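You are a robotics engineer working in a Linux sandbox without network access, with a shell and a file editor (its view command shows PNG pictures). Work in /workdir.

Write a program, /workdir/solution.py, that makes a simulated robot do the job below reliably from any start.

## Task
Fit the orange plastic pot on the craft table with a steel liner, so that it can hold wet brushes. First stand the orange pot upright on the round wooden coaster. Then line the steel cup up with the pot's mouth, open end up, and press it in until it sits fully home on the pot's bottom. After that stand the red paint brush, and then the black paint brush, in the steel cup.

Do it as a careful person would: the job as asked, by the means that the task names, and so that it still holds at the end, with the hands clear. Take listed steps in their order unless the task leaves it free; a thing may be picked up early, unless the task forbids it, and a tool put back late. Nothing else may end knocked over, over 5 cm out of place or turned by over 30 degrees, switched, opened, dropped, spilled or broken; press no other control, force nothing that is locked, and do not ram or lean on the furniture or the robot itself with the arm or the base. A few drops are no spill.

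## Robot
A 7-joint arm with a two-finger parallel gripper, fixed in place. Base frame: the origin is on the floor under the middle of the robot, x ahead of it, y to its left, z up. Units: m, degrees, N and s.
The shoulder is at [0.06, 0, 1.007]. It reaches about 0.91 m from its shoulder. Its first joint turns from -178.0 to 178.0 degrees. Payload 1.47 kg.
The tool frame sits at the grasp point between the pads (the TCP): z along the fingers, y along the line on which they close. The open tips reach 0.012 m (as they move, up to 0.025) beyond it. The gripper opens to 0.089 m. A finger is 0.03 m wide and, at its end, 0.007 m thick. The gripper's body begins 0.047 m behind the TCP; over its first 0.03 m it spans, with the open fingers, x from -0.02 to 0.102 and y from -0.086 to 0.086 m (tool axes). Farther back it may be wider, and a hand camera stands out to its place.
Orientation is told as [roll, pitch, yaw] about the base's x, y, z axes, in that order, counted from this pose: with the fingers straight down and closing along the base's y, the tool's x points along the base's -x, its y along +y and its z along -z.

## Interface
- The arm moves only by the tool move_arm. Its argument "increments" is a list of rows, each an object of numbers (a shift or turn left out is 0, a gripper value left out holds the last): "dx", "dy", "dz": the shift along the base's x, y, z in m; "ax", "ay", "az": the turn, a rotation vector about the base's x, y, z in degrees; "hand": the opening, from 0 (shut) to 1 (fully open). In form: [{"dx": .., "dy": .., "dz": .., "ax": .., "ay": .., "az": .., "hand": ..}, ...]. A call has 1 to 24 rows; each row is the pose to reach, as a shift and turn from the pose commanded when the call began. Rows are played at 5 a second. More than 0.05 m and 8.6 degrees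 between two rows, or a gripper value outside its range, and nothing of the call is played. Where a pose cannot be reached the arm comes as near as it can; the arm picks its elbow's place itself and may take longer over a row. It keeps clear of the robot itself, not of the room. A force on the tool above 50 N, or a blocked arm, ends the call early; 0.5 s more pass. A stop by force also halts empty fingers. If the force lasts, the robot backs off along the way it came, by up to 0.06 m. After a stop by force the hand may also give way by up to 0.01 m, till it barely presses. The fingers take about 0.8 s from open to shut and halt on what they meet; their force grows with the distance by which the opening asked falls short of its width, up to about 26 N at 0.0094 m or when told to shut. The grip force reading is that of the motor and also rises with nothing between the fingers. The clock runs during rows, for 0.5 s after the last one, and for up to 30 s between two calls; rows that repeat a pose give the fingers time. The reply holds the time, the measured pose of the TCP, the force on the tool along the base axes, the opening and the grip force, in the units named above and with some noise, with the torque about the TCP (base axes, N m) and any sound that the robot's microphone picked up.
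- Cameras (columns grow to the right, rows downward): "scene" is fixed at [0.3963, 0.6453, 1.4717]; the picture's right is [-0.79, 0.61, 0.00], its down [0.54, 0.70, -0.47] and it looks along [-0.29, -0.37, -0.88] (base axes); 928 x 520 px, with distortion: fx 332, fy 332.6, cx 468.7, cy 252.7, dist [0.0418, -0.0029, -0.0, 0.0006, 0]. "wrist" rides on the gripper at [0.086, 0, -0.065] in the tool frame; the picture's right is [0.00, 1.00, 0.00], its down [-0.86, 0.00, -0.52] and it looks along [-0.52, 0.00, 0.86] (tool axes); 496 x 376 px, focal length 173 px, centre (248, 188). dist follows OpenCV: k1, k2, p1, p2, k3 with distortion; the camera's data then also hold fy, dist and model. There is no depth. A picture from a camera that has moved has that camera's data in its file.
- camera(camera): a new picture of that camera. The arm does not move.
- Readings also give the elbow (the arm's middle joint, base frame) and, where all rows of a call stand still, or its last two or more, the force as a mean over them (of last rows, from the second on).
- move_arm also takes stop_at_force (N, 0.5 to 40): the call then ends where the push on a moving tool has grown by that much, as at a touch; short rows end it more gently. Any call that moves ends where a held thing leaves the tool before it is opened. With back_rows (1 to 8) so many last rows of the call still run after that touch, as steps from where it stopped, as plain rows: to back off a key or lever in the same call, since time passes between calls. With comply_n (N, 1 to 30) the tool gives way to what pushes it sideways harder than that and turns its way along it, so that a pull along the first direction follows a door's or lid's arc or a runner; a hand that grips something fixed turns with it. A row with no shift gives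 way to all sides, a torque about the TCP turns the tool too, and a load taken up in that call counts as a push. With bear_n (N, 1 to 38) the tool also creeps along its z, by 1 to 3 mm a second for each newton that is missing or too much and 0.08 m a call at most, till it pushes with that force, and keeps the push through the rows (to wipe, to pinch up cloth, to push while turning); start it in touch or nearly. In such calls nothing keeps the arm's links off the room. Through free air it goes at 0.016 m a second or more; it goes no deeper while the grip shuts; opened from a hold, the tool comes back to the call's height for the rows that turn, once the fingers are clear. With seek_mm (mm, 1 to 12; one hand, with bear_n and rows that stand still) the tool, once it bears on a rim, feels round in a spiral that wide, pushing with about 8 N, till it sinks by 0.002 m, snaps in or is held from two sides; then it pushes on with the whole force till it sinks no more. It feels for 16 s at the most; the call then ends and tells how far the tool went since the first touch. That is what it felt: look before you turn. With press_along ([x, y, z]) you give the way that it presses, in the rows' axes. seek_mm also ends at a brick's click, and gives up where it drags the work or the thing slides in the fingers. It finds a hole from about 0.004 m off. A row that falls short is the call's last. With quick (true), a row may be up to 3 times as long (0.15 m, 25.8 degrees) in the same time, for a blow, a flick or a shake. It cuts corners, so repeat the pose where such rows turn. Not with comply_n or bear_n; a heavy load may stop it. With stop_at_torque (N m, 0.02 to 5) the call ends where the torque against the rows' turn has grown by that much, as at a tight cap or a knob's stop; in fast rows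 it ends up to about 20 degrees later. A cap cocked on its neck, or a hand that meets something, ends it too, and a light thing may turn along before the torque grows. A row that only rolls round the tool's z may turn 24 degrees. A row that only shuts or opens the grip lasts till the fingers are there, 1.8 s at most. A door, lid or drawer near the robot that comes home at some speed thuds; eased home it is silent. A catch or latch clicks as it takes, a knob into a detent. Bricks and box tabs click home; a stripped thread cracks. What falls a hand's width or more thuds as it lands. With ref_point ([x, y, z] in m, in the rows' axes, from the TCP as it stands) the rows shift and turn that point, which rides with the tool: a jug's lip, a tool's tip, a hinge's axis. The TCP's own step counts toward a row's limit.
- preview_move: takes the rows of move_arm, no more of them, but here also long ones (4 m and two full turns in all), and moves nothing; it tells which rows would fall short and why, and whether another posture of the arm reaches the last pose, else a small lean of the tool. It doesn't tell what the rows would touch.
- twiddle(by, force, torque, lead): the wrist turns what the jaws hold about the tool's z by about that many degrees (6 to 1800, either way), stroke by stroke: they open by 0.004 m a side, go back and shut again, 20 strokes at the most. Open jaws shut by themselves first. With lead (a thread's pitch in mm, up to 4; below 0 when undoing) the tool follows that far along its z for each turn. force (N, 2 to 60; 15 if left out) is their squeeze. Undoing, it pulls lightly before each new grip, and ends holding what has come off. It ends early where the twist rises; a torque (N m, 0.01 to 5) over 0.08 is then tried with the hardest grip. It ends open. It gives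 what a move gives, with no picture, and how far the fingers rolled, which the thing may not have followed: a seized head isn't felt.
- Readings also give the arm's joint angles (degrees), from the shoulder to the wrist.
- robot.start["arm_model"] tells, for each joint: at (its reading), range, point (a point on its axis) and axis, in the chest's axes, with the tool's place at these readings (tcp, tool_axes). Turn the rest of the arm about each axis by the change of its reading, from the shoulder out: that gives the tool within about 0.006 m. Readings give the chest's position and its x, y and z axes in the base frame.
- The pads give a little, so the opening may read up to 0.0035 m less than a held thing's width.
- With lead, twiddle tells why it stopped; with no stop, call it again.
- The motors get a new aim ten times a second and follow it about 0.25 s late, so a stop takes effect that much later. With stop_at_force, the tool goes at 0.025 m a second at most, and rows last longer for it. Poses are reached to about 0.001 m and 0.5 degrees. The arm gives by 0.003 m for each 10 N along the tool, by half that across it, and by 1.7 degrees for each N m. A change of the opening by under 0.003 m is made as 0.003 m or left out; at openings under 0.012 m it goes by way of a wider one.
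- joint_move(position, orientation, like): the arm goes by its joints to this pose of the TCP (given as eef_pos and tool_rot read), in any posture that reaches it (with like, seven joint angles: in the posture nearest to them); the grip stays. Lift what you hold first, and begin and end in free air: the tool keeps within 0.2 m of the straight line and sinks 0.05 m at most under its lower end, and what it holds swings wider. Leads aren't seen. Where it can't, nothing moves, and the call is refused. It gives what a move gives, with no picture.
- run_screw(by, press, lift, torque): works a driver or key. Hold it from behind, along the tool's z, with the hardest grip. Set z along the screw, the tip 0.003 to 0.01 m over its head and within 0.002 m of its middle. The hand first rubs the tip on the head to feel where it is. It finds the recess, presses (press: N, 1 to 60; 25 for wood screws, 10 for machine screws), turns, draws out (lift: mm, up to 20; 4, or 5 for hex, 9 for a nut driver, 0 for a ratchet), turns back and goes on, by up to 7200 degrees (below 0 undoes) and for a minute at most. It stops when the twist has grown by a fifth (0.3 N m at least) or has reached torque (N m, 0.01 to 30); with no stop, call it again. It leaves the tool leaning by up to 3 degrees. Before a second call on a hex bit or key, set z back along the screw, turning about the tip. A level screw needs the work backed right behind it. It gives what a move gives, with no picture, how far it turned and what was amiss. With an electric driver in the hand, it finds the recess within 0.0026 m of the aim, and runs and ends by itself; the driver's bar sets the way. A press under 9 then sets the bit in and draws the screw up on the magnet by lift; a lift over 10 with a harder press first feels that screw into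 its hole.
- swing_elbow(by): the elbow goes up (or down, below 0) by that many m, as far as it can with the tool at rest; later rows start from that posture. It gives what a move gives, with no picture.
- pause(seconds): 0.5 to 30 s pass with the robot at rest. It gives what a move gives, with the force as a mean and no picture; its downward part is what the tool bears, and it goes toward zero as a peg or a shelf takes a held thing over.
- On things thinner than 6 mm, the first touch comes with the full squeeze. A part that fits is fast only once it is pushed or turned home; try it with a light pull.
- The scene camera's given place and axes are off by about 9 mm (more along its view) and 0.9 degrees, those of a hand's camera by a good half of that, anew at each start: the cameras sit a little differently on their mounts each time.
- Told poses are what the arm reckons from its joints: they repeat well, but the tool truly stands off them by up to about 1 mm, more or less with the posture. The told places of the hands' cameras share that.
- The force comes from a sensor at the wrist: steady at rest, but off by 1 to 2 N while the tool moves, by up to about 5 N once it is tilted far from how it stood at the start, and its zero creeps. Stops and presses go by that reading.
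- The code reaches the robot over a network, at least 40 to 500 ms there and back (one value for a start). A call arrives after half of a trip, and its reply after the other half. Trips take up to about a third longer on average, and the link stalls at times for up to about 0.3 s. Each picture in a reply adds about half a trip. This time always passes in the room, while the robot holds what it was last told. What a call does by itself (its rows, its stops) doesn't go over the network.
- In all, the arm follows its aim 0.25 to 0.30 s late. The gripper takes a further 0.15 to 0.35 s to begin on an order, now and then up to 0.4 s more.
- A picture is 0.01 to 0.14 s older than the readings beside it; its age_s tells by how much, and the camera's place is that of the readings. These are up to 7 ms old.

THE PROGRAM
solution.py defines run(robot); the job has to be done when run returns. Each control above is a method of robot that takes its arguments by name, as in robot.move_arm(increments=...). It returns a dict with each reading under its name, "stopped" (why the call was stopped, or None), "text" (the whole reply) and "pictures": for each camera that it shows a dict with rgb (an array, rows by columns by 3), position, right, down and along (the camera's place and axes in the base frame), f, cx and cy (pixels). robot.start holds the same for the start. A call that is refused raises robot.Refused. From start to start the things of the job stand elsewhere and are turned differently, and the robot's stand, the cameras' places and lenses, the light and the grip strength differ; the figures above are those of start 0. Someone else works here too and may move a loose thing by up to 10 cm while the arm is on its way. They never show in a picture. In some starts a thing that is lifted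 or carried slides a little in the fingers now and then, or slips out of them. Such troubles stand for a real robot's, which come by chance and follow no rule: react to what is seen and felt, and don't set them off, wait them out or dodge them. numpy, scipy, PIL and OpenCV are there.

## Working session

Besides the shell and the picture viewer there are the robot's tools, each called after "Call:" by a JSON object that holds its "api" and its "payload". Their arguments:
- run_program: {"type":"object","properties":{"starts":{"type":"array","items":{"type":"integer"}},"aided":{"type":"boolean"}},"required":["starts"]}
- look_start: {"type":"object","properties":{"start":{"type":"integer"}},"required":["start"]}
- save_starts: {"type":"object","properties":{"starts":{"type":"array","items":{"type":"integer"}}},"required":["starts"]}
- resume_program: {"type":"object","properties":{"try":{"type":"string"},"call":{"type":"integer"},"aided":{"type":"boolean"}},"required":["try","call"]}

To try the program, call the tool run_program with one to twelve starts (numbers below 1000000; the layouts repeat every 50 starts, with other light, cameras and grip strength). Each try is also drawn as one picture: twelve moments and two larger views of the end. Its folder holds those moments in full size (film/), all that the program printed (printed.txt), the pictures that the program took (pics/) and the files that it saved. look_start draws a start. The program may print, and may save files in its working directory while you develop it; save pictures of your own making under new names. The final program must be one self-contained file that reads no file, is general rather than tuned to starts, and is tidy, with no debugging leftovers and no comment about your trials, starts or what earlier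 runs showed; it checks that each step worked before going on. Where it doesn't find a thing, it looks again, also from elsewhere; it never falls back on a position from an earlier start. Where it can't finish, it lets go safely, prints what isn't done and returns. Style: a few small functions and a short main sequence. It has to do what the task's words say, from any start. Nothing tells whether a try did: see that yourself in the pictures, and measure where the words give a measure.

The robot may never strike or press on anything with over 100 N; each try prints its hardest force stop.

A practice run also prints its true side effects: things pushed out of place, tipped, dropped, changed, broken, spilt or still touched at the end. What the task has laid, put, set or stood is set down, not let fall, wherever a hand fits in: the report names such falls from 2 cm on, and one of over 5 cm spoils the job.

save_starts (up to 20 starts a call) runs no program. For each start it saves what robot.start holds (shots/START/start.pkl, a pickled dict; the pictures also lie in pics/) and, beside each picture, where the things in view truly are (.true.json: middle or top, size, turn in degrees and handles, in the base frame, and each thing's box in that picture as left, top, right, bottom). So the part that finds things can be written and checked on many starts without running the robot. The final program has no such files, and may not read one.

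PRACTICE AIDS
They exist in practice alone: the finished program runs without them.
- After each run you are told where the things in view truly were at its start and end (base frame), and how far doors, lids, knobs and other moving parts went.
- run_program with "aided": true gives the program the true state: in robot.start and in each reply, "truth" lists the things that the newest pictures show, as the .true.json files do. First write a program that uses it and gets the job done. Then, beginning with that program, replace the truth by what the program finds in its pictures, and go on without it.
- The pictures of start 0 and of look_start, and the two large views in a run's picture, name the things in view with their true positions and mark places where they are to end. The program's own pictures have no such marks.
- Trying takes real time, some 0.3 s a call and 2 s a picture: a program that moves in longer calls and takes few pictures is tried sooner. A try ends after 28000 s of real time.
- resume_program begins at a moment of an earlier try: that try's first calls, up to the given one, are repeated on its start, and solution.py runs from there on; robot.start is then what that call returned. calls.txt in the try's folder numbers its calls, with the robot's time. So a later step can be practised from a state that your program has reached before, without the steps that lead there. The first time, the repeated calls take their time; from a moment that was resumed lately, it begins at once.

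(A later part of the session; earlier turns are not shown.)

```bash
cd /workdir; cat build.sh; cat src/a_head.py src/b_geom.py src/c_vision.py
```

```text
#!/bin/sh
cd /workdir
cat src/[a-g]_*.py > solution.py
[ "$1" = final ] || cat dev/log.py >> solution.py
python3 -c "import ast;ast.parse(open('solution.py').read())" && wc -l solution.py
"""Stand the orange pot on the coaster, line it with the steel cup, and stand both brushes in it."""
from copy import copy
from dataclasses import dataclass
from itertools import product

import cv2
import numpy as np
from scipy.ndimage import maximum_filter1d
from scipy.optimize import least_squares
from scipy.spatial.distance import cdist
from scipy.spatial.transform import Rotation

# ---------------------------------------------------------------- dimensions (m, degrees, N)

UP = np.array([0.0, 0.0, 1.0])
TABLE = 0.74
SHOULDER = np.array([0.06, 0.0, 1.007])
ARM_SPAN = 0.640                          # shoulder to wrist, a little short of straight
WRIST_BACK, WRIST_SIDE = 0.2467, 0.076    # the wrist's place, from the TCP
LENS = np.array([0.086, 0.0, -0.065])     # the hand camera, in the tool frame
FULL_GAP = 0.089

NAME = {"pot": "orange pot", "coaster": "coaster", "cup": "steel cup", "red": "red brush", "black": "black brush"}
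BRUSHES = ("red", "black")
RADIUS = {"pot": 0.040, "cup": 0.035, "coaster": 0.053}
BASE_RADIUS = {"pot": 0.0365, "cup": 0.028, "coaster": 0.055}
HEIGHT = {"pot": 0.095, "cup": 0.075, "coaster": 0.012}
POT_FLOOR, POT_MOUTH = 0.004, 0.0375      # thickness of the bottom, inner radius of the rim
CUP_SINK = HEIGHT["pot"] - POT_FLOOR - HEIGHT["cup"]   # the liner's rim under the pot's
CUP_FLOOR = 0.006                         # the liner's floor over the pot's foot
BRUSH_LENGTH, HANDLE_LENGTH, BRUSH_RADIUS = 0.200, 0.145, 0.0053


class Trouble(Exception):
    """A step went wrong; the message says how."""


@dataclass
class Round:
    """The pot, the cup or the coaster, upright, told by the middle of its top."""
    kind: str
    top: np.ndarray

    @property
    def foot(self):
        return self.top - HEIGHT[self.kind] * UP

    def spheres(self):
        levels = np.linspace(0, 1, 2 if self.kind == "coaster" else 5)
        radii = np.interp(levels, [0, 1], [BASE_RADIUS[self.kind], RADIUS[self.kind]]) - 0.002
        return np.vstack([spheres(ring(self.foot + k * (self.top - self.foot), r, 20), 0.002)
                          for k, r in zip(levels, radii)])


@dataclass
class Brush:
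    """A brush, told by the end of its handle and the direction from there to its bristles."""
    kind: str
    end: np.ndarray
    axis: np.ndarray

    def at(self, along):
        return self.end + np.multiply.outer(along, self.axis)

    def spheres(self):
        return spheres(self.at(np.linspace(0.004, BRUSH_LENGTH, 25)), BRUSH_RADIUS)


# ---------------------------------------------------------------- geometry

def unit(v):
    return v / np.linalg.norm(v, axis=-1, keepdims=True)


def turn(axis, degrees):
    return Rotation.from_rotvec(np.radians(degrees) * np.asarray(axis, float)).as_matrix()


def toward(degrees):
    """Level unit vectors with these compass angles."""
    a = np.radians(degrees)
    return np.stack([np.cos(a), np.sin(a), np.zeros_like(a)], -1)


def compass(v):
    return np.degrees(np.arctan2(v[1], v[0]))


def bearing(p):
    return compass(p - SHOULDER)


def apart(p, q):
    """The level distance between two places."""
    return np.linalg.norm((p - q)[..., :2], axis=-1)


def ring(centre, radius, count):
    return centre + radius * toward(np.arange(count) * 360 / count)


def spheres(points, radius):
    return np.column_stack([points, np.full(len(points), radius)])


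def hand_axes(heading, tilt, spin=0.0):
    """Tool axes with the fingers tilted from straight down toward heading, the camera on that side."""
    return turn(UP, heading) @ turn([0, 1, 0], -tilt) @ turn(UP, spin) @ np.diag([1.0, -1.0, -1.0])


def wrist_angles(p, axes):
    """The hand's tilt (two parts) and spin as the arm feels them, from where it points to p."""
    local = turn(UP, -bearing(p)) @ axes
    pivot = np.cross(-UP, local[:, 2])
    tilt = pivot / (np.linalg.norm(pivot) + 1e-12) * np.degrees(np.arccos(np.clip(-local[2, 2], -1, 1)))
    return np.array([tilt[0], tilt[1], compass(turn(tilt, -1) @ local[:, 0])])


def stretch(p, axes):
    """How far from the shoulder the wrist has to be for this pose."""
    hub = p - WRIST_BACK * axes[:, 2] - SHOULDER
    along = hub @ axes[:, 2]
    return np.hypot(along, np.linalg.norm(hub - along * axes[:, 2]) - WRIST_SIDE)


def in_reach(p, axes):
    return stretch(p, axes) <= ARM_SPAN


def tilt_of(axes):
    return np.degrees(np.arccos(np.clip(-axes[2, 2], -1, 1)))


def strain(p, axes):
    """How awkward a pose is for the arm; infinite where it cannot be taken."""
    sideways, forward, spin = wrist_angles(p, axes)
    if not in_reach(p, axes) or abs(spin) > 150:
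        return np.inf
    return 0.3 * abs(sideways) + 0.5 * max(forward, 0) + 0.08 * abs(spin) + 400 * max(stretch(p, axes) - 0.62, 0)


def raised(pose, height):
    return pose[0] + height * UP, pose[1]


def backed(pose, distance):
    return pose[0] - distance * pose[1][:, 2], pose[1]


def drawn_in(p, axes):
    """The pose nearest to this one, on the way to the shoulder's post, that is in reach."""
    inward = -toward(bearing(p))
    for _ in range(100):
        if in_reach(p, axes):
            break
        p = p + 0.003 * inward
    return p, axes


def tip_reach(gap):
    """How far beyond the TCP the fingertips are: they swing forward as they shut."""
    return np.sqrt(0.055 ** 2 - (gap / 2 - 0.009) ** 2) - 0.030


def tip_height(p, axes, gap):
    """The height of the fingers' lowest corner over the table."""
    corners = [[x, side * (gap / 2 + thick), tip_reach(gap) - back] for x, side, (thick, back)
               in product((-0.0155, 0.0155), (-1, 1), ((0.007, 0), (0.012, 0.008)))]
    return p[2] + (corners @ axes[2]).min() - TABLE


def finger_spheres(gap):
    tip = tip_reach(gap)
    return np.array([[x, side * (gap / 2 + 0.005), tip - back, 0.007]
                     for x, side, back in product((-0.009, 0.009), (-1, 1), (0.007, 0.02, 0.033))])


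def body_spheres(gap):
    knuckles = [[0, side * (gap / 2 + out), back, 0.019] for side in (-1, 1)
                for out, back in ((0.016, tip_reach(gap) - 0.055), (0.026, -0.062))]
    palm = [[0, -0.03, -0.08, 0.034], [0, 0.03, -0.08, 0.034], [0, -0.015, -0.125, 0.045],
            [0, 0.015, -0.125, 0.045], [-0.04, 0, -0.105, 0.03]]
    camera = [[0.088, 0, -0.07, 0.026], [0.06, 0, -0.097, 0.017]]
    return np.array(knuckles + palm + camera + [[0, 0, -WRIST_BACK, WRIST_SIDE + 0.05]])


def to_base(shape, p, axes):
    return np.column_stack([shape[:, :3] @ axes.T + p, shape[:, 3]])


def to_tool(shape, p, axes):
    return np.column_stack([(shape[:, :3] - p) @ axes, shape[:, 3]])


def room_between(shape, obstacles):
    """The least gap between two sets of spheres."""
    return (cdist(shape[:, :3], obstacles[:, :3]) - shape[:, 3:] - obstacles[:, 3]).min(initial=1.0)


def table_room(shape):
    return (shape[:, 2] - shape[:, 3]).min() - TABLE


def hand_room(poses, gap, obstacles):
    """The least gap of the hand to the obstacles, and of its body to flat things on the table."""
    body = np.vstack([to_base(body_spheres(gap), *pose) for pose in poses])
    fingers = np.vstack([to_base(finger_spheres(gap), *pose) for pose in poses])
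    return min(room_between(np.vstack([body, fingers]), obstacles), table_room(body) - 0.012)


def straight(start, goal, step, turn_step=7.0):
    """Poses along the straight way from start to goal."""
    shift = goal[0] - start[0]
    rotvec = Rotation.from_matrix(goal[1] @ start[1].T).as_rotvec(degrees=True)
    count = int(np.ceil(max(np.linalg.norm(shift) / step, np.linalg.norm(rotvec) / turn_step, 1)))
    return [(start[0] + k * shift, turn(rotvec, k) @ start[1]) for k in np.arange(1, count + 1) / count]


def sweep(start, goal, step):
    """Poses from start to goal that swing round the robot and never wind the wrist up."""
    first, last = (np.array([bearing(p), apart(p, SHOULDER), p[2] - SHOULDER[2], *wrist_angles(p, axes)])
                   for p, axes in (start, goal))
    change = last - first
    way = np.hypot(np.radians(change[0]) * max(first[1], last[1]), change[1])
    count = int(max(way / step, (abs(change[0]) + np.linalg.norm(change[3:])) / 7)) + 1
    return [(SHOULDER + radius * toward(side) + height * UP,
             turn(UP, side) @ turn([sideways, forward, 0], 1) @ hand_axes(0, 0, spin))
            for side, radius, height, sideways, forward, spin in np.linspace(first, last, count + 1)]


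# ---------------------------------------------------------------- pictures

MAP_STEP = 0.002
# Weights of red, green and blue whose sum rises from a thing's top to what lies round it.
EDGE_COLOUR = {"pot": (-1.0, 1.0, 0.0), "cup": (1.0, 0.0, -1.0), "coaster": (-0.4, -0.4, -0.2)}


def ramp(value, zero, one):
    return np.clip((value - zero) / (one - zero), 0, 1)


def likeness(rgb, stuff):
    """How much each of these colours looks like that stuff, from 0 to 1."""
    hsv = cv2.cvtColor(np.float32(rgb).reshape(1, -1, 3), cv2.COLOR_RGB2HSV).reshape(rgb.shape)
    hue, sat, light = (hsv[..., 0] + 180) % 360 - 180, hsv[..., 1], hsv[..., 2]
    woody = ramp(hue, 18, 26) * ramp(hue, 62, 50)
    return {"pot": lambda: ramp(sat, 0.62, 0.76) * ramp(hue, -5, 3) * ramp(hue, 40, 32),
            "cup": lambda: np.maximum(ramp(sat, 0.34, 0.22), ramp(sat * light, 0.15, 0.09)),
            "coaster": lambda: woody * ramp(sat, 0.08, 0.18) * ramp(sat, 0.68, 0.58) * ramp(light, 0.35, 0.5),
            "red": lambda: ramp(np.abs(hue), 20, 12) * ramp(sat, 0.28, 0.42) * ramp(light, 0.25, 0.4),
            "black": lambda: ramp(light, 0.56, 0.42) * ramp(sat, 0.55, 0.4),
            "ferrule": lambda: ramp(sat, 0.34, 0.2) * ramp(light, 0.3, 0.45),
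            "bristle": lambda: woody * ramp(sat, 0.22, 0.34)}[stuff]()


class Picture:
    """A picture of the hand camera; mount holds the shift and turn of the camera from its told place."""

    def __init__(self, shot, mount, hidden_by):
        self.rgb = np.float32(shot["rgb"]) / 255
        self.f, self.centre = shot["f"], np.array([shot["cx"], shot["cy"]]) - 0.5
        if "dist" in shot:
            lens = np.array([[self.f, 0, self.centre[0]], [0, shot["fy"], self.centre[1]], [0, 0, 1]])
            even = np.array([[self.f, 0, self.centre[0]], [0, self.f, self.centre[1]], [0, 0, 1]])
            self.rgb = cv2.undistort(self.rgb, lens, np.array(shot["dist"], float), None, even)
        self.told = np.array(shot["position"]), np.column_stack([shot[k] for k in ("right", "down", "along")])
        self.mount_on(mount)
        self.size_slack = 0.07 if mount.any() else 0.13
        self.free = np.ones(self.rgb.shape[:2], np.float32)
        self.free[int(0.8 * len(self.free)):] = 0
        for shape in hidden_by:
            self.hide(shape)

    def hide(self, shape):
        """Take what lies behind a convex body, told by spheres, as out of view."""
        depths = np.maximum((shape[:, :3] - self.place) @ self.axes[:, 2], 0.01)
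        radii = self.f * (shape[:, 3] + 0.002) / depths
        outline = self.project(shape[:, :3])[:, None] + radii[:, None, None] * ring(0, 1, 12)[:, :2]
        cv2.fillConvexPoly(self.free, cv2.convexHull(np.int32(np.clip(outline, -2000, 2000)).reshape(-1, 2)), 0)

    def without(self, shape):
        """A copy of the picture in which that body counts as hiding what is behind it."""
        other = copy(self)
        other.free = self.free.copy()
        other.hide(shape)
        return other

    def mount_on(self, mount):
        self.place = self.told[0] + self.told[1] @ mount[:3]
        self.axes = self.told[1] @ turn(mount[3:], 1)

    def project(self, points):
        local = (points - self.place) @ self.axes
        return self.centre + self.f * local[..., :2] / np.maximum(local[..., 2:], 1e-3)

    def cast(self, pixels, level):
        """Where the rays through these pixels meet a level plane."""
        rays = np.column_stack([(pixels - self.centre) / self.f, np.ones(len(pixels))]) @ self.axes.T
        return self.place + rays * ((level - self.place[2]) / rays[:, 2:])

    def sample(self, points):
        """The colours at a two-dimensional array of points, and whether each is in free view."""
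        pixels = np.float32(np.clip(self.project(points), -9, 9999))
        return (cv2.remap(self.rgb, pixels, None, cv2.INTER_LINEAR, borderMode=cv2.BORDER_REPLICATE),
                cv2.remap(self.free, pixels, None, cv2.INTER_LINEAR) > 0.99)

    def plan(self, level, middle, half):
        """The picture laid flat on a level plane: its points, their colours and which are in view."""
        line = np.arange(-half, half, MAP_STEP)
        x, y = np.meshgrid(middle[0] + line, middle[1] + line)
        points = np.dstack([x, y, np.full_like(x, level)])
        rgb, seen = self.sample(points)
        steep = apart(points, self.place) < 1.7 * (self.place[2] - level)
        return points, rgb, seen & steep & (apart(points, SHOULDER) < 1.02)


# ---------------------------------------------------------------- finding round things

@dataclass
class Sighting:
    """A thing in a picture: how well it fits, and for a round one its rim's pixels and radius."""
    thing: object
    score: float
    picture: Picture
    pixels: np.ndarray = None
    radius: float = 0.0


def round_guesses(picture, kind, level, middle, half):
    """Places where edges stand in a circle of this thing's size round a patch of its colour."""
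    points, rgb, seen = picture.plan(level, middle, half + RADIUS[kind])
    shade = cv2.GaussianBlur(rgb @ np.float32(EDGE_COLOUR[kind]), None, 0.8)
    gy, gx = np.gradient(shade)
    weight = seen / (np.hypot(gx, gy) + 0.006)
    size = int(RADIUS[kind] / MAP_STEP) + 4
    y, x = np.mgrid[-size:size + 1, -size:size + 1]
    r = np.hypot(x, y) + 1e-9
    band = np.exp(-0.5 * (r - RADIUS[kind] / MAP_STEP) ** 2)
    disc = r < 0.85 * RADIUS[kind] / MAP_STEP

    def mean(image, kernel):
        return cv2.filter2D(np.float32(image), -1, np.float32(kernel), borderType=cv2.BORDER_CONSTANT)

    edges = (mean(gx * weight, band * x / r) + mean(gy * weight, band * y / r)) / band.sum()
    score = edges * mean(likeness(rgb, kind) * seen, disc / disc.sum())
    peaks = np.argwhere((score == cv2.dilate(score, np.ones((15, 15)))) & (score > 0.05))
    return [points[i, j] for i, j in sorted(peaks, key=lambda ij: -score[tuple(ij)])[:4]]


def rim_edges(picture, kind, top, radius, width):
    """The strongest edge on each ray across the rim, and how many rays could be looked along."""
    rays = toward(np.arange(0, 360, 4.0))
    if kind == "pot":       # its rim stands out only where no outer wall shows behind it
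        rays = rays[rays @ (picture.place - top) < radius]
    offsets = np.linspace(-width, width, 41)
    rgb, seen = picture.sample(top + rays[:, None] * (radius + offsets)[:, None])
    pixel = np.linalg.norm(picture.place - top) / picture.f
    shade = cv2.GaussianBlur(rgb @ np.float32(EDGE_COLOUR[kind]), (0, 1), 0.6 * pixel / (width / 20))
    slope = np.gradient(shade, axis=1) * pixel / (width / 20)
    best = slope.argmax(1)
    good = seen.all(1) & (slope.max(1) > 0.012) & (best > 0) & (best < 40)
    return top + rays[good] * (radius + offsets[best[good]])[:, None], seen.all(1).sum()


def fit_round(picture, kind, top, lined=False):
    """Fit the rim near a guess; the sighting's score is the share of the rim that lies on the circle."""
    radius = RADIUS[kind]
    pixel = np.linalg.norm(picture.place - top) / picture.f
    for width in (0.005 + pixel, 0.002 + 1.5 * pixel):
        edges, looked = rim_edges(picture, kind, top, radius, width)
        if len(edges) < 24:
            return None
        fit = least_squares(lambda v: np.hypot(*(edges[:, :2] - v[:2]).T) - v[2], [*top[:2], radius],
                            loss="cauchy", f_scale=0.0005)
        top, radius = np.array([*fit.x[:2], top[2]]), fit.x[2]
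    on_rim = np.abs(fit.fun) < 0.0005 + 0.4 * pixel
    rgb, seen = picture.sample(np.stack([ring(top, k * radius, 24) for k in (0.3, 0.6, 0.85)]))
    if on_rim.sum() < 24 or abs(radius / RADIUS[kind] - 1) > picture.size_slack or not seen.any():
        return None
    colour = np.maximum(likeness(rgb, kind), lined * likeness(rgb, "cup"))
    score = on_rim.sum() / max(looked, 45) * colour[seen].mean()
    return Sighting(Round(kind, top), score, picture, picture.project(edges[on_rim]), radius)


def find_rounds(picture, kind, level, middle, half):
    fits = [fit_round(picture, kind, guess) for guess in round_guesses(picture, kind, level, middle, half)]
    return [fit for fit in fits if fit]


def find_liner(picture, pot):
    """The cup as it would sit in the pot, scored by how much of the pot's mouth shows steel."""
    rgb, seen = picture.sample(np.stack([ring(pot.top, k * POT_MOUTH, 24) for k in (0.25, 0.45, 0.65)]))
    score = (likeness(rgb, "cup") * seen).sum() / max(seen.sum(), 36)
    return Sighting(Round("cup", pot.top - CUP_SINK * UP), score, picture)


def fit_mount(groups):
    """The camera's shift and turn that make each group of sightings agree on one rim of the right size."""
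    def misfit(v):
        rows = [v[:3] / 0.006, v[3:6] / 0.6]
        for group, centre in zip(groups, v[6:].reshape(-1, 2)):
            for seen in group:
                seen.picture.mount_on(v[:6])
                edges = seen.picture.cast(seen.pixels, seen.thing.top[2])
                slack = 0.0002 + 0.15 * np.linalg.norm(seen.picture.place - seen.thing.top) / seen.picture.f
                off = np.hypot(*(edges[:, :2] - centre).T) - RADIUS[seen.thing.kind]
                kept = 1.0 if seen.thing.kind == "pot" else 0.15
                rows.append(((off - (1 - kept) * off.mean()) / slack) * np.sqrt(2 / len(off)))
        return np.concatenate(rows)

    start = np.concatenate([np.zeros(6)] + [group[-1].thing.top[:2] for group in groups])
    fit = least_squares(misfit, start, loss="soft_l1", f_scale=0.5, x_scale="jac")
    return fit.x[:6], np.sqrt(2 * fit.cost / sum(map(len, groups)))


# ---------------------------------------------------------------- finding brushes

def best_brush(picture, kind, ends, axes, standing=False):
    """Of brushes with these ends and axes, the one whose handle, ferrule and bristles show best."""
    sides = unit(np.cross(ends - picture.place, axes))
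    faces = ends + BRUSH_RADIUS * np.cross(sides, axes)      # the side of each that the camera sees

    def colours(first, last, aside):
        along = np.linspace(first, last, 12)[:, None]
        return picture.sample((faces + aside * sides)[:, None] + axes[:, None] * along)

    def share(stuff, first, last, aside=0.0):
        rgb, seen = colours(first, last, aside)
        return (likeness(rgb * gain[:, None, None], stuff) * seen).sum(1) / np.maximum(seen.sum(1), 6)

    first = 0.11 if standing else 0.006
    ground = [np.median(colours(first, 0.17, aside)[0].max(2), axis=1) for aside in (-0.012, 0.012)]
    gain = 0.75 / np.maximum(np.max(ground, axis=0), 0.3)
    beside = [share(kind, first, HANDLE_LENGTH, aside) for aside in (-0.012, 0.012)]
    beside = np.mean(beside, axis=0) if standing else np.min(beside, axis=0)
    handle = share(kind, first, HANDLE_LENGTH - 0.002)
    joint = share(kind, 0.125, HANDLE_LENGTH - 0.001) * (1 - share(kind, HANDLE_LENGTH + 0.001, 0.156) / 3)
    ferrule = 1 if standing else share("ferrule", HANDLE_LENGTH + 0.002, 0.168)    # upright, it mirrors the table
    scores = handle * (1 - beside) * joint * ferrule * share("bristle", 0.172, 0.19)
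    alike = (scores >= 0.9 * scores.max()) & (axes @ axes[scores.argmax()] > 0.9)
    return Sighting(Brush(kind, ends[alike].mean(0), unit(axes[alike].mean(0))), scores.max(), picture)


def find_lying_brushes(picture, kind, middle, half):
    """Follow each thin streak of the handle's colour and slide a brush along it both ways."""
    points, rgb, seen = picture.plan(TABLE + BRUSH_RADIUS, middle, half + BRUSH_LENGTH / 2)
    shade = rgb[..., 0] - rgb[..., 1] if kind == "red" else -rgb[..., 0]
    disc = cv2.getStructuringElement(cv2.MORPH_ELLIPSE, (11, 11))
    ridge = cv2.morphologyEx(cv2.GaussianBlur(shade, None, 0.7), cv2.MORPH_TOPHAT, disc) * seen
    streaks = (ridge > (0.1 if kind == "red" else 0.15)) & (likeness(rgb, kind) > 0.3)
    count, labels, stats, _ = cv2.connectedComponentsWithStats(np.uint8(streaks))
    found = []
    for label in np.flatnonzero(stats[1:, cv2.CC_STAT_AREA] > 40) + 1:
        streak = points[labels == label]
        vx, vy, x, y = cv2.fitLine(np.float32(streak[:, :2] / MAP_STEP), cv2.DIST_WELSCH, 0, 0.01, 0.01).ravel()
        centre = np.array([x * MAP_STEP, y * MAP_STEP, streak[0, 2]])
        back = np.tile(np.arange(0, HANDLE_LENGTH, 0.001), 2)
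        axes = np.repeat([[vx, vy, 0.0], [-vx, -vy, 0.0]], len(back) // 2, axis=0)
        found.append(best_brush(picture, kind, centre - axes * back[:, None], axes))
    return found


def refit_brush(picture, brush):
    """Fit a lying brush close to where it was last seen."""
    shifts = np.mgrid[-3:4, -2:3].reshape(2, -1).T * 0.001 @ [np.cross(UP, brush.axis), brush.axis]
    return best_brush(picture, brush.kind, brush.end + shifts, np.tile(brush.axis, (len(shifts), 1)))


def find_standing_brush(picture, kind, pot):
    """Try every way in which a brush can stand on the cup's floor and lean on the pot's rim."""
    grid = np.mgrid[-0.024:0.0241:0.004, -0.024:0.0241:0.004, 0:1].reshape(3, -1).T
    feet = pot.foot + CUP_FLOOR * UP + grid[np.linalg.norm(grid, axis=1) < 0.0245]
    rests = ring(pot.top, POT_MOUTH - BRUSH_RADIUS, 120)
    ends = np.repeat(feet, len(rests), axis=0)
    axes = unit(np.tile(rests, (len(feet), 1)) - ends)
    return best_brush(picture.without(pot.spheres()), kind, ends, axes, standing=True)
```

```bash
cd /workdir; cat src/d_arm.py src/e_scene.py
```

```text
# ---------------------------------------------------------------- the arm

LEVEL_HAND = np.diag([-1.0, 1.0, -1.0])   # the tool's axes at roll, pitch and yaw zero


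def rows_for(start, poses):
    names = ("dx", "dy", "dz", "ax", "ay", "az")
    return [dict(zip(names, map(float, [*(p - start[0]),
                                        *Rotation.from_matrix(axes @ start[1].T).as_rotvec(degrees=True)])))
            for p, axes in poses]


class Arm:
    """Moves by poses in the base frame; a pose is the TCP's place and the tool's axes."""

    def __init__(self, robot):
        self.robot, self.state = robot, robot.start
        self.load = None        # spheres, in the tool frame, of what the fingers hold
        self.taken_at = None    # the pose in which they took it

    @property
    def pose(self):
        turned = Rotation.from_euler("xyz", self.state["tool_rot"], degrees=True).as_matrix()
        return np.array(self.state["eef_pos"]), turned @ LEVEL_HAND

    @property
    def gap(self):
        return self.state["finger_gap"]

    def play(self, poses, **options):
        """Follow the poses; tells whether something stopped the arm."""
        poses = [pose for leg in zip([self.pose] + poses, poses + poses[-1:]) for pose in straight(*leg, 0.04, 7.5)]
        while poses:
            if len(straight(self.pose, poses[0], 0.049, 8.5)) > 1:
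                raise Trouble("the arm fell behind its path")
            self.state = self.robot.move_arm(increments=rows_for(self.pose, poses[:24]), **options)
            if "left the tool" in (self.state["stopped"] or "") and self.load is not None:
                self.load = None
                raise Trouble("it slipped out of the fingers")
            if self.state["stopped"]:
                return True
            poses = poses[24:]
        return False

    def follow(self, poses):
        """Go through free air and make sure of the arrival."""
        if self.play(poses):
            raise Trouble("the arm was stopped: " + self.state["stopped"])
        for _ in range(2):
            if len(straight(self.pose, poses[-1], 0.0015, 1.0)) > 1:
                self.play(straight(self.pose, poses[-1], 0.02))
        if len(straight(self.pose, poses[-1], 0.004, 3.0)) > 1:
            raise Trouble("the arm did not reach its aim")

    def line(self, pose, step=0.02):
        self.follow([drawn_in(*on_way) for on_way in straight(self.pose, pose, step)])

    def feel(self, pose, force, step=0.004):
        """Creep toward a pose; tells whether the hand met that force on the way."""
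        return self.play(straight(self.pose, pose, step), stop_at_force=force)

    def room(self, poses, obstacles):
        room = hand_room(poses, self.gap, obstacles)
        if self.load is not None:
            load = np.vstack([to_base(self.load, *pose) for pose in poses])
            room = min(room, room_between(load, obstacles), table_room(load))
        return room

    def route(self, goal, obstacles):
        """A way to goal that rises only as high as the hand and its load need to clear the obstacles."""
        def lowest(p, axes):
            for level in np.arange(TABLE + 0.34, floor, -0.01):
                if self.room([drawn_in(np.array([*p[:2], level - 0.01]), axes)], obstacles) < 0.02:
                    return level
            return floor

        step, floor = (0.035, TABLE + 0.15) if self.load is None else (0.02, TABLE)
        poses = sweep(self.pose, goal, step)
        levels = [max(lowest(p, axes), p[2] if self.load is None else floor) for p, axes in poses[1:-1]]
        levels = maximum_filter1d([poses[0][0][2], *levels, goal[0][2]], 3)
        poses = [self.pose] + [(np.array([*p[:2], level]), axes) for (p, axes), level in zip(poses, levels)] + [goal]
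        return [drawn_in(*pose) for leg in zip(poses, poses[1:]) for pose in straight(*leg, 1.5 * step, 7.5)]

    def travel(self, goal, obstacles):
        self.follow(self.route(goal, obstacles))

    def can_follow(self, *legs):
        """Ask the robot whether it would reach all along these runs of poses."""
        poses = [leg[k] for leg in legs for k in np.unique(np.linspace(len(leg) - 1, 0, 24 // len(legs), False, dtype=int))]
        return "fall short" not in self.robot.preview_move(increments=rows_for(self.pose, poses))["text"]

    def open_to(self, gap):
        self.state = self.robot.move_arm(increments=[{"hand": float(min(gap / FULL_GAP, 1))}])

    def take(self, thing, width):
        """Shut the fingers on a thing and make sure by their gap that they have it."""
        self.open_to(0)
        if abs(self.gap - width) > 0.005:
            self.open_to(width + 0.018)
            raise Trouble(f"the fingers missed the {NAME[thing.kind]}")
        self.load, self.taken_at = to_tool(thing.spheres(), *self.pose), self.pose

    def let_go(self):
        """Open the fingers and draw them back."""
        self.load = None
        self.open_to(self.gap + 0.02)
        self.line(backed(self.pose, 0.05))

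    def go_aloft(self, pose, obstacles):
        """Rise, then go to a high pose by the joints, which also sets the elbow up and unwinds the wrist."""
        if self.pose[0][2] < pose[0][2] - 0.02:
            self.line(raised(self.pose, pose[0][2] - self.pose[0][2]), 0.035)
        angles = Rotation.from_matrix(pose[1] @ LEVEL_HAND).as_euler("xyz", degrees=True)
        try:
            self.state = self.robot.joint_move(position=pose[0].tolist(), orientation=angles.tolist(),
                                               like=[float(bearing(pose[0])), 0, 0, 80, 0, 50, 0])
        except self.robot.Refused:
            self.travel(pose, obstacles)


# ---------------------------------------------------------------- keeping track of the things

GOOD_FIT = 0.55


def view_pose(p, spin=0.0, height=0.4):
    """A pose with the camera this high over the table at p, or as near to that as the arm reaches."""
    lens = np.array([*p[:2], TABLE + height])
    for tilt in range(30, 56, 5):
        axes = hand_axes(bearing(p), tilt, spin)
        if in_reach(lens - axes @ LENS, axes):
            break
    return drawn_in(lens - axes @ LENS, axes)


def middle_of(thing):
    return thing.top if isinstance(thing, Round) else thing.at(BRUSH_LENGTH / 2)


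class Scene:
    """Where the things are, kept up to date with the hand camera."""

    def __init__(self, arm):
        self.arm, self.mount, self.things = arm, np.zeros(6), {}
        self.table_middle = None    # the middle of where the things stood at first
        self.pressed = False        # whether the cup has been felt to sit on the pot's bottom

    def __getitem__(self, kind):
        return self.things[kind]

    def obstacles(self, *but):
        return np.vstack([np.empty((0, 4))] + [t.spheres() for kind, t in self.things.items() if kind not in but])

    def at_pot(self, kind, within=0.03):
        """Whether a thing was last seen under or in the pot."""
        if kind not in self.things or "pot" not in self.things:
            return False
        thing = self[kind]
        return apart(thing.top, self["pot"].top) < within if kind in HEIGHT else thing.axis[2] > 0.7

    def picture(self):
        hand = np.vstack([finger_spheres(self.arm.gap), body_spheres(self.arm.gap)[:4]])
        shapes = [hand[hand[:, 1] > 0], hand[hand[:, 1] < 0]]
        if self.arm.load is not None:
            shapes.append(self.arm.load)
        shot = self.arm.robot.camera(camera="wrist")["pictures"]["wrist"]
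        return Picture(shot, self.mount, [to_base(shape, *self.arm.pose) for shape in shapes])

    def pots(self, picture, middle, half):
        """The pot, bare or with the cup in it, each time fitted at the height at which it would stand."""
        level = self["pot"].top[2] if "pot" in self.things else TABLE + HEIGHT["pot"]
        guesses = [(top, False) for top in round_guesses(picture, "pot", level, middle, half)]
        guesses += [(top, True) for top in round_guesses(picture, "cup", level - CUP_SINK, middle, half)]
        guesses += [(self["pot"].top, True)] if self.at_pot("cup") else []
        for top, lined in guesses:
            on_coaster = "coaster" in self.things and apart(top, self["coaster"].top) < 0.05
            level = TABLE + HEIGHT["pot"] + on_coaster * HEIGHT["coaster"]
            if not lined:
                top = picture.cast(picture.project(top[None]), level)[0]
            yield fit_round(picture, "pot", np.array([*top[:2], level]), lined)

    def sightings(self, kind, picture, middle, half):
        """What a picture shows of a thing, on the table or at the pot."""
        pot = self.things.get("pot")
        if kind == "pot":
            return self.pots(picture, middle, half)
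        if kind == "coaster":
            if pot and self.arm.load is None:
                picture = picture.without(pot.spheres())
            guesses = round_guesses(picture, kind, TABLE + HEIGHT[kind], middle, half)
            guesses += [self[kind].top] if kind in self.things else []
            return [fit_round(picture, kind, top) for top in guesses]
        if kind == "cup":
            found = find_rounds(picture, kind, TABLE + HEIGHT[kind], middle, half)
            if pot:
                found = [seen for seen in found if apart(seen.thing.top, pot.top) > 0.05]
                found.append(find_liner(picture, pot))
            return found
        found = find_lying_brushes(picture, kind, middle, half)
        if kind in self.things and not self.at_pot(kind) and picture.place[2] < TABLE + 0.2:
            return [refit_brush(picture, self[kind])]
        if self.at_pot("cup") and apart(middle, pot.top) < half + 0.05:
            found.append(find_standing_brush(picture, kind, pot))
        return found

    def spot(self, kind, picture, middle=None, half=0.16):
        """Find a thing in a picture, by default round its last place, and note where it is."""
        middle = middle_of(self[kind]) if middle is None else middle
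        best = max(filter(None, self.sightings(kind, picture, middle, half)), key=lambda s: s.score, default=None)
        if best is None or best.score < GOOD_FIT:
            return None
        self.things[kind] = best.thing
        return best

    def view(self, p, spin=0.0, height=0.4):
        if self.arm.gap < 0.08:
            self.arm.open_to(FULL_GAP)
        self.arm.go_aloft(view_pose(p, spin, height), self.obstacles())
        return self.picture()

    def survey(self, kinds):
        """Sweep over the table, outward from what is known, till these things are found; gives their sightings."""
        seen = {kind: [] for kind in kinds}
        start = bearing(self.arm.pose[0])
        places = [(side, 0.56) for side in range(-105, 106, 35)] + [(side, 0.42) for side in range(-87, 88, 35)]
        for count in range(9):
            if count >= 2 and all(seen.values()):
                break
            aim = np.mean([bearing(middle_of(thing)) for thing in self.things.values()] or [start / 2])
            side, radius = min(places, key=lambda place: abs(place[0] - aim) + 35 * (place[1] < 0.5))
            places.remove((side, radius))
            picture = self.view(SHOULDER + radius * toward(side))
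            for kind in kinds:
                seen[kind] += filter(None, [self.spot(kind, picture, picture.place, 0.55)])
                if seen[kind]:
                    self.things[kind] = max(seen[kind], key=lambda s: s.score).thing
        return seen

    def view_of(self, kind, back, spin=0.0, height=0.4):
        p = middle_of(self[kind])
        return self.view(p - back * toward(bearing(p) + spin), spin, height)

    def locate(self, kind):
        """Look at a thing from close by; failing that from other sides, then all over the table."""
        for _ in range(2):
            for back, spin in ((0.05, 0), (0.12, 50), (0.12, -50)):
                if kind in self.things and self.spot(kind, self.view_of(kind, back, spin)):
                    return self[kind]
            if not self.survey([kind])[kind]:
                break
        raise Trouble(f"the {NAME[kind]} is not to be found")

    def calibrate(self):
        """Find all the things, then the camera's true place on the hand from several views of them."""
        seen = self.survey(list(NAME))
        for kind in NAME:
            if not seen[kind]:
                self.locate(kind)
        for _ in range(3):
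            seen["pot"] += filter(None, [self.spot("pot", self.view_of("pot", 0, spin, 0.3)) for spin in (-70, 70)])
            groups = [[s for s in seen[kind] if apart(s.thing.top, self[kind].top) < 0.025] for kind in HEIGHT]
            if len(groups[0]) >= 3:
                mount, misfit = fit_mount([group for group in groups if group])
                if misfit < 2.5:
                    self.mount = mount
                    self.table_middle = np.mean([middle_of(t) for t in self.things.values()], axis=0)
                    return
            seen = self.survey(list(HEIGHT))
        raise Trouble("the views of the pot do not agree")

    def inspect(self):
        """Look the pot over, with what should be under it and in it."""
        kinds = [kind for kind in NAME if self.at_pot(kind, 0.08)]
        picture = self.view_of("pot", 0.09)
        for kind in kinds:
            if not self.spot(kind, picture):
                self.locate(kind)
        self.pressed &= self.at_pot("cup")
```

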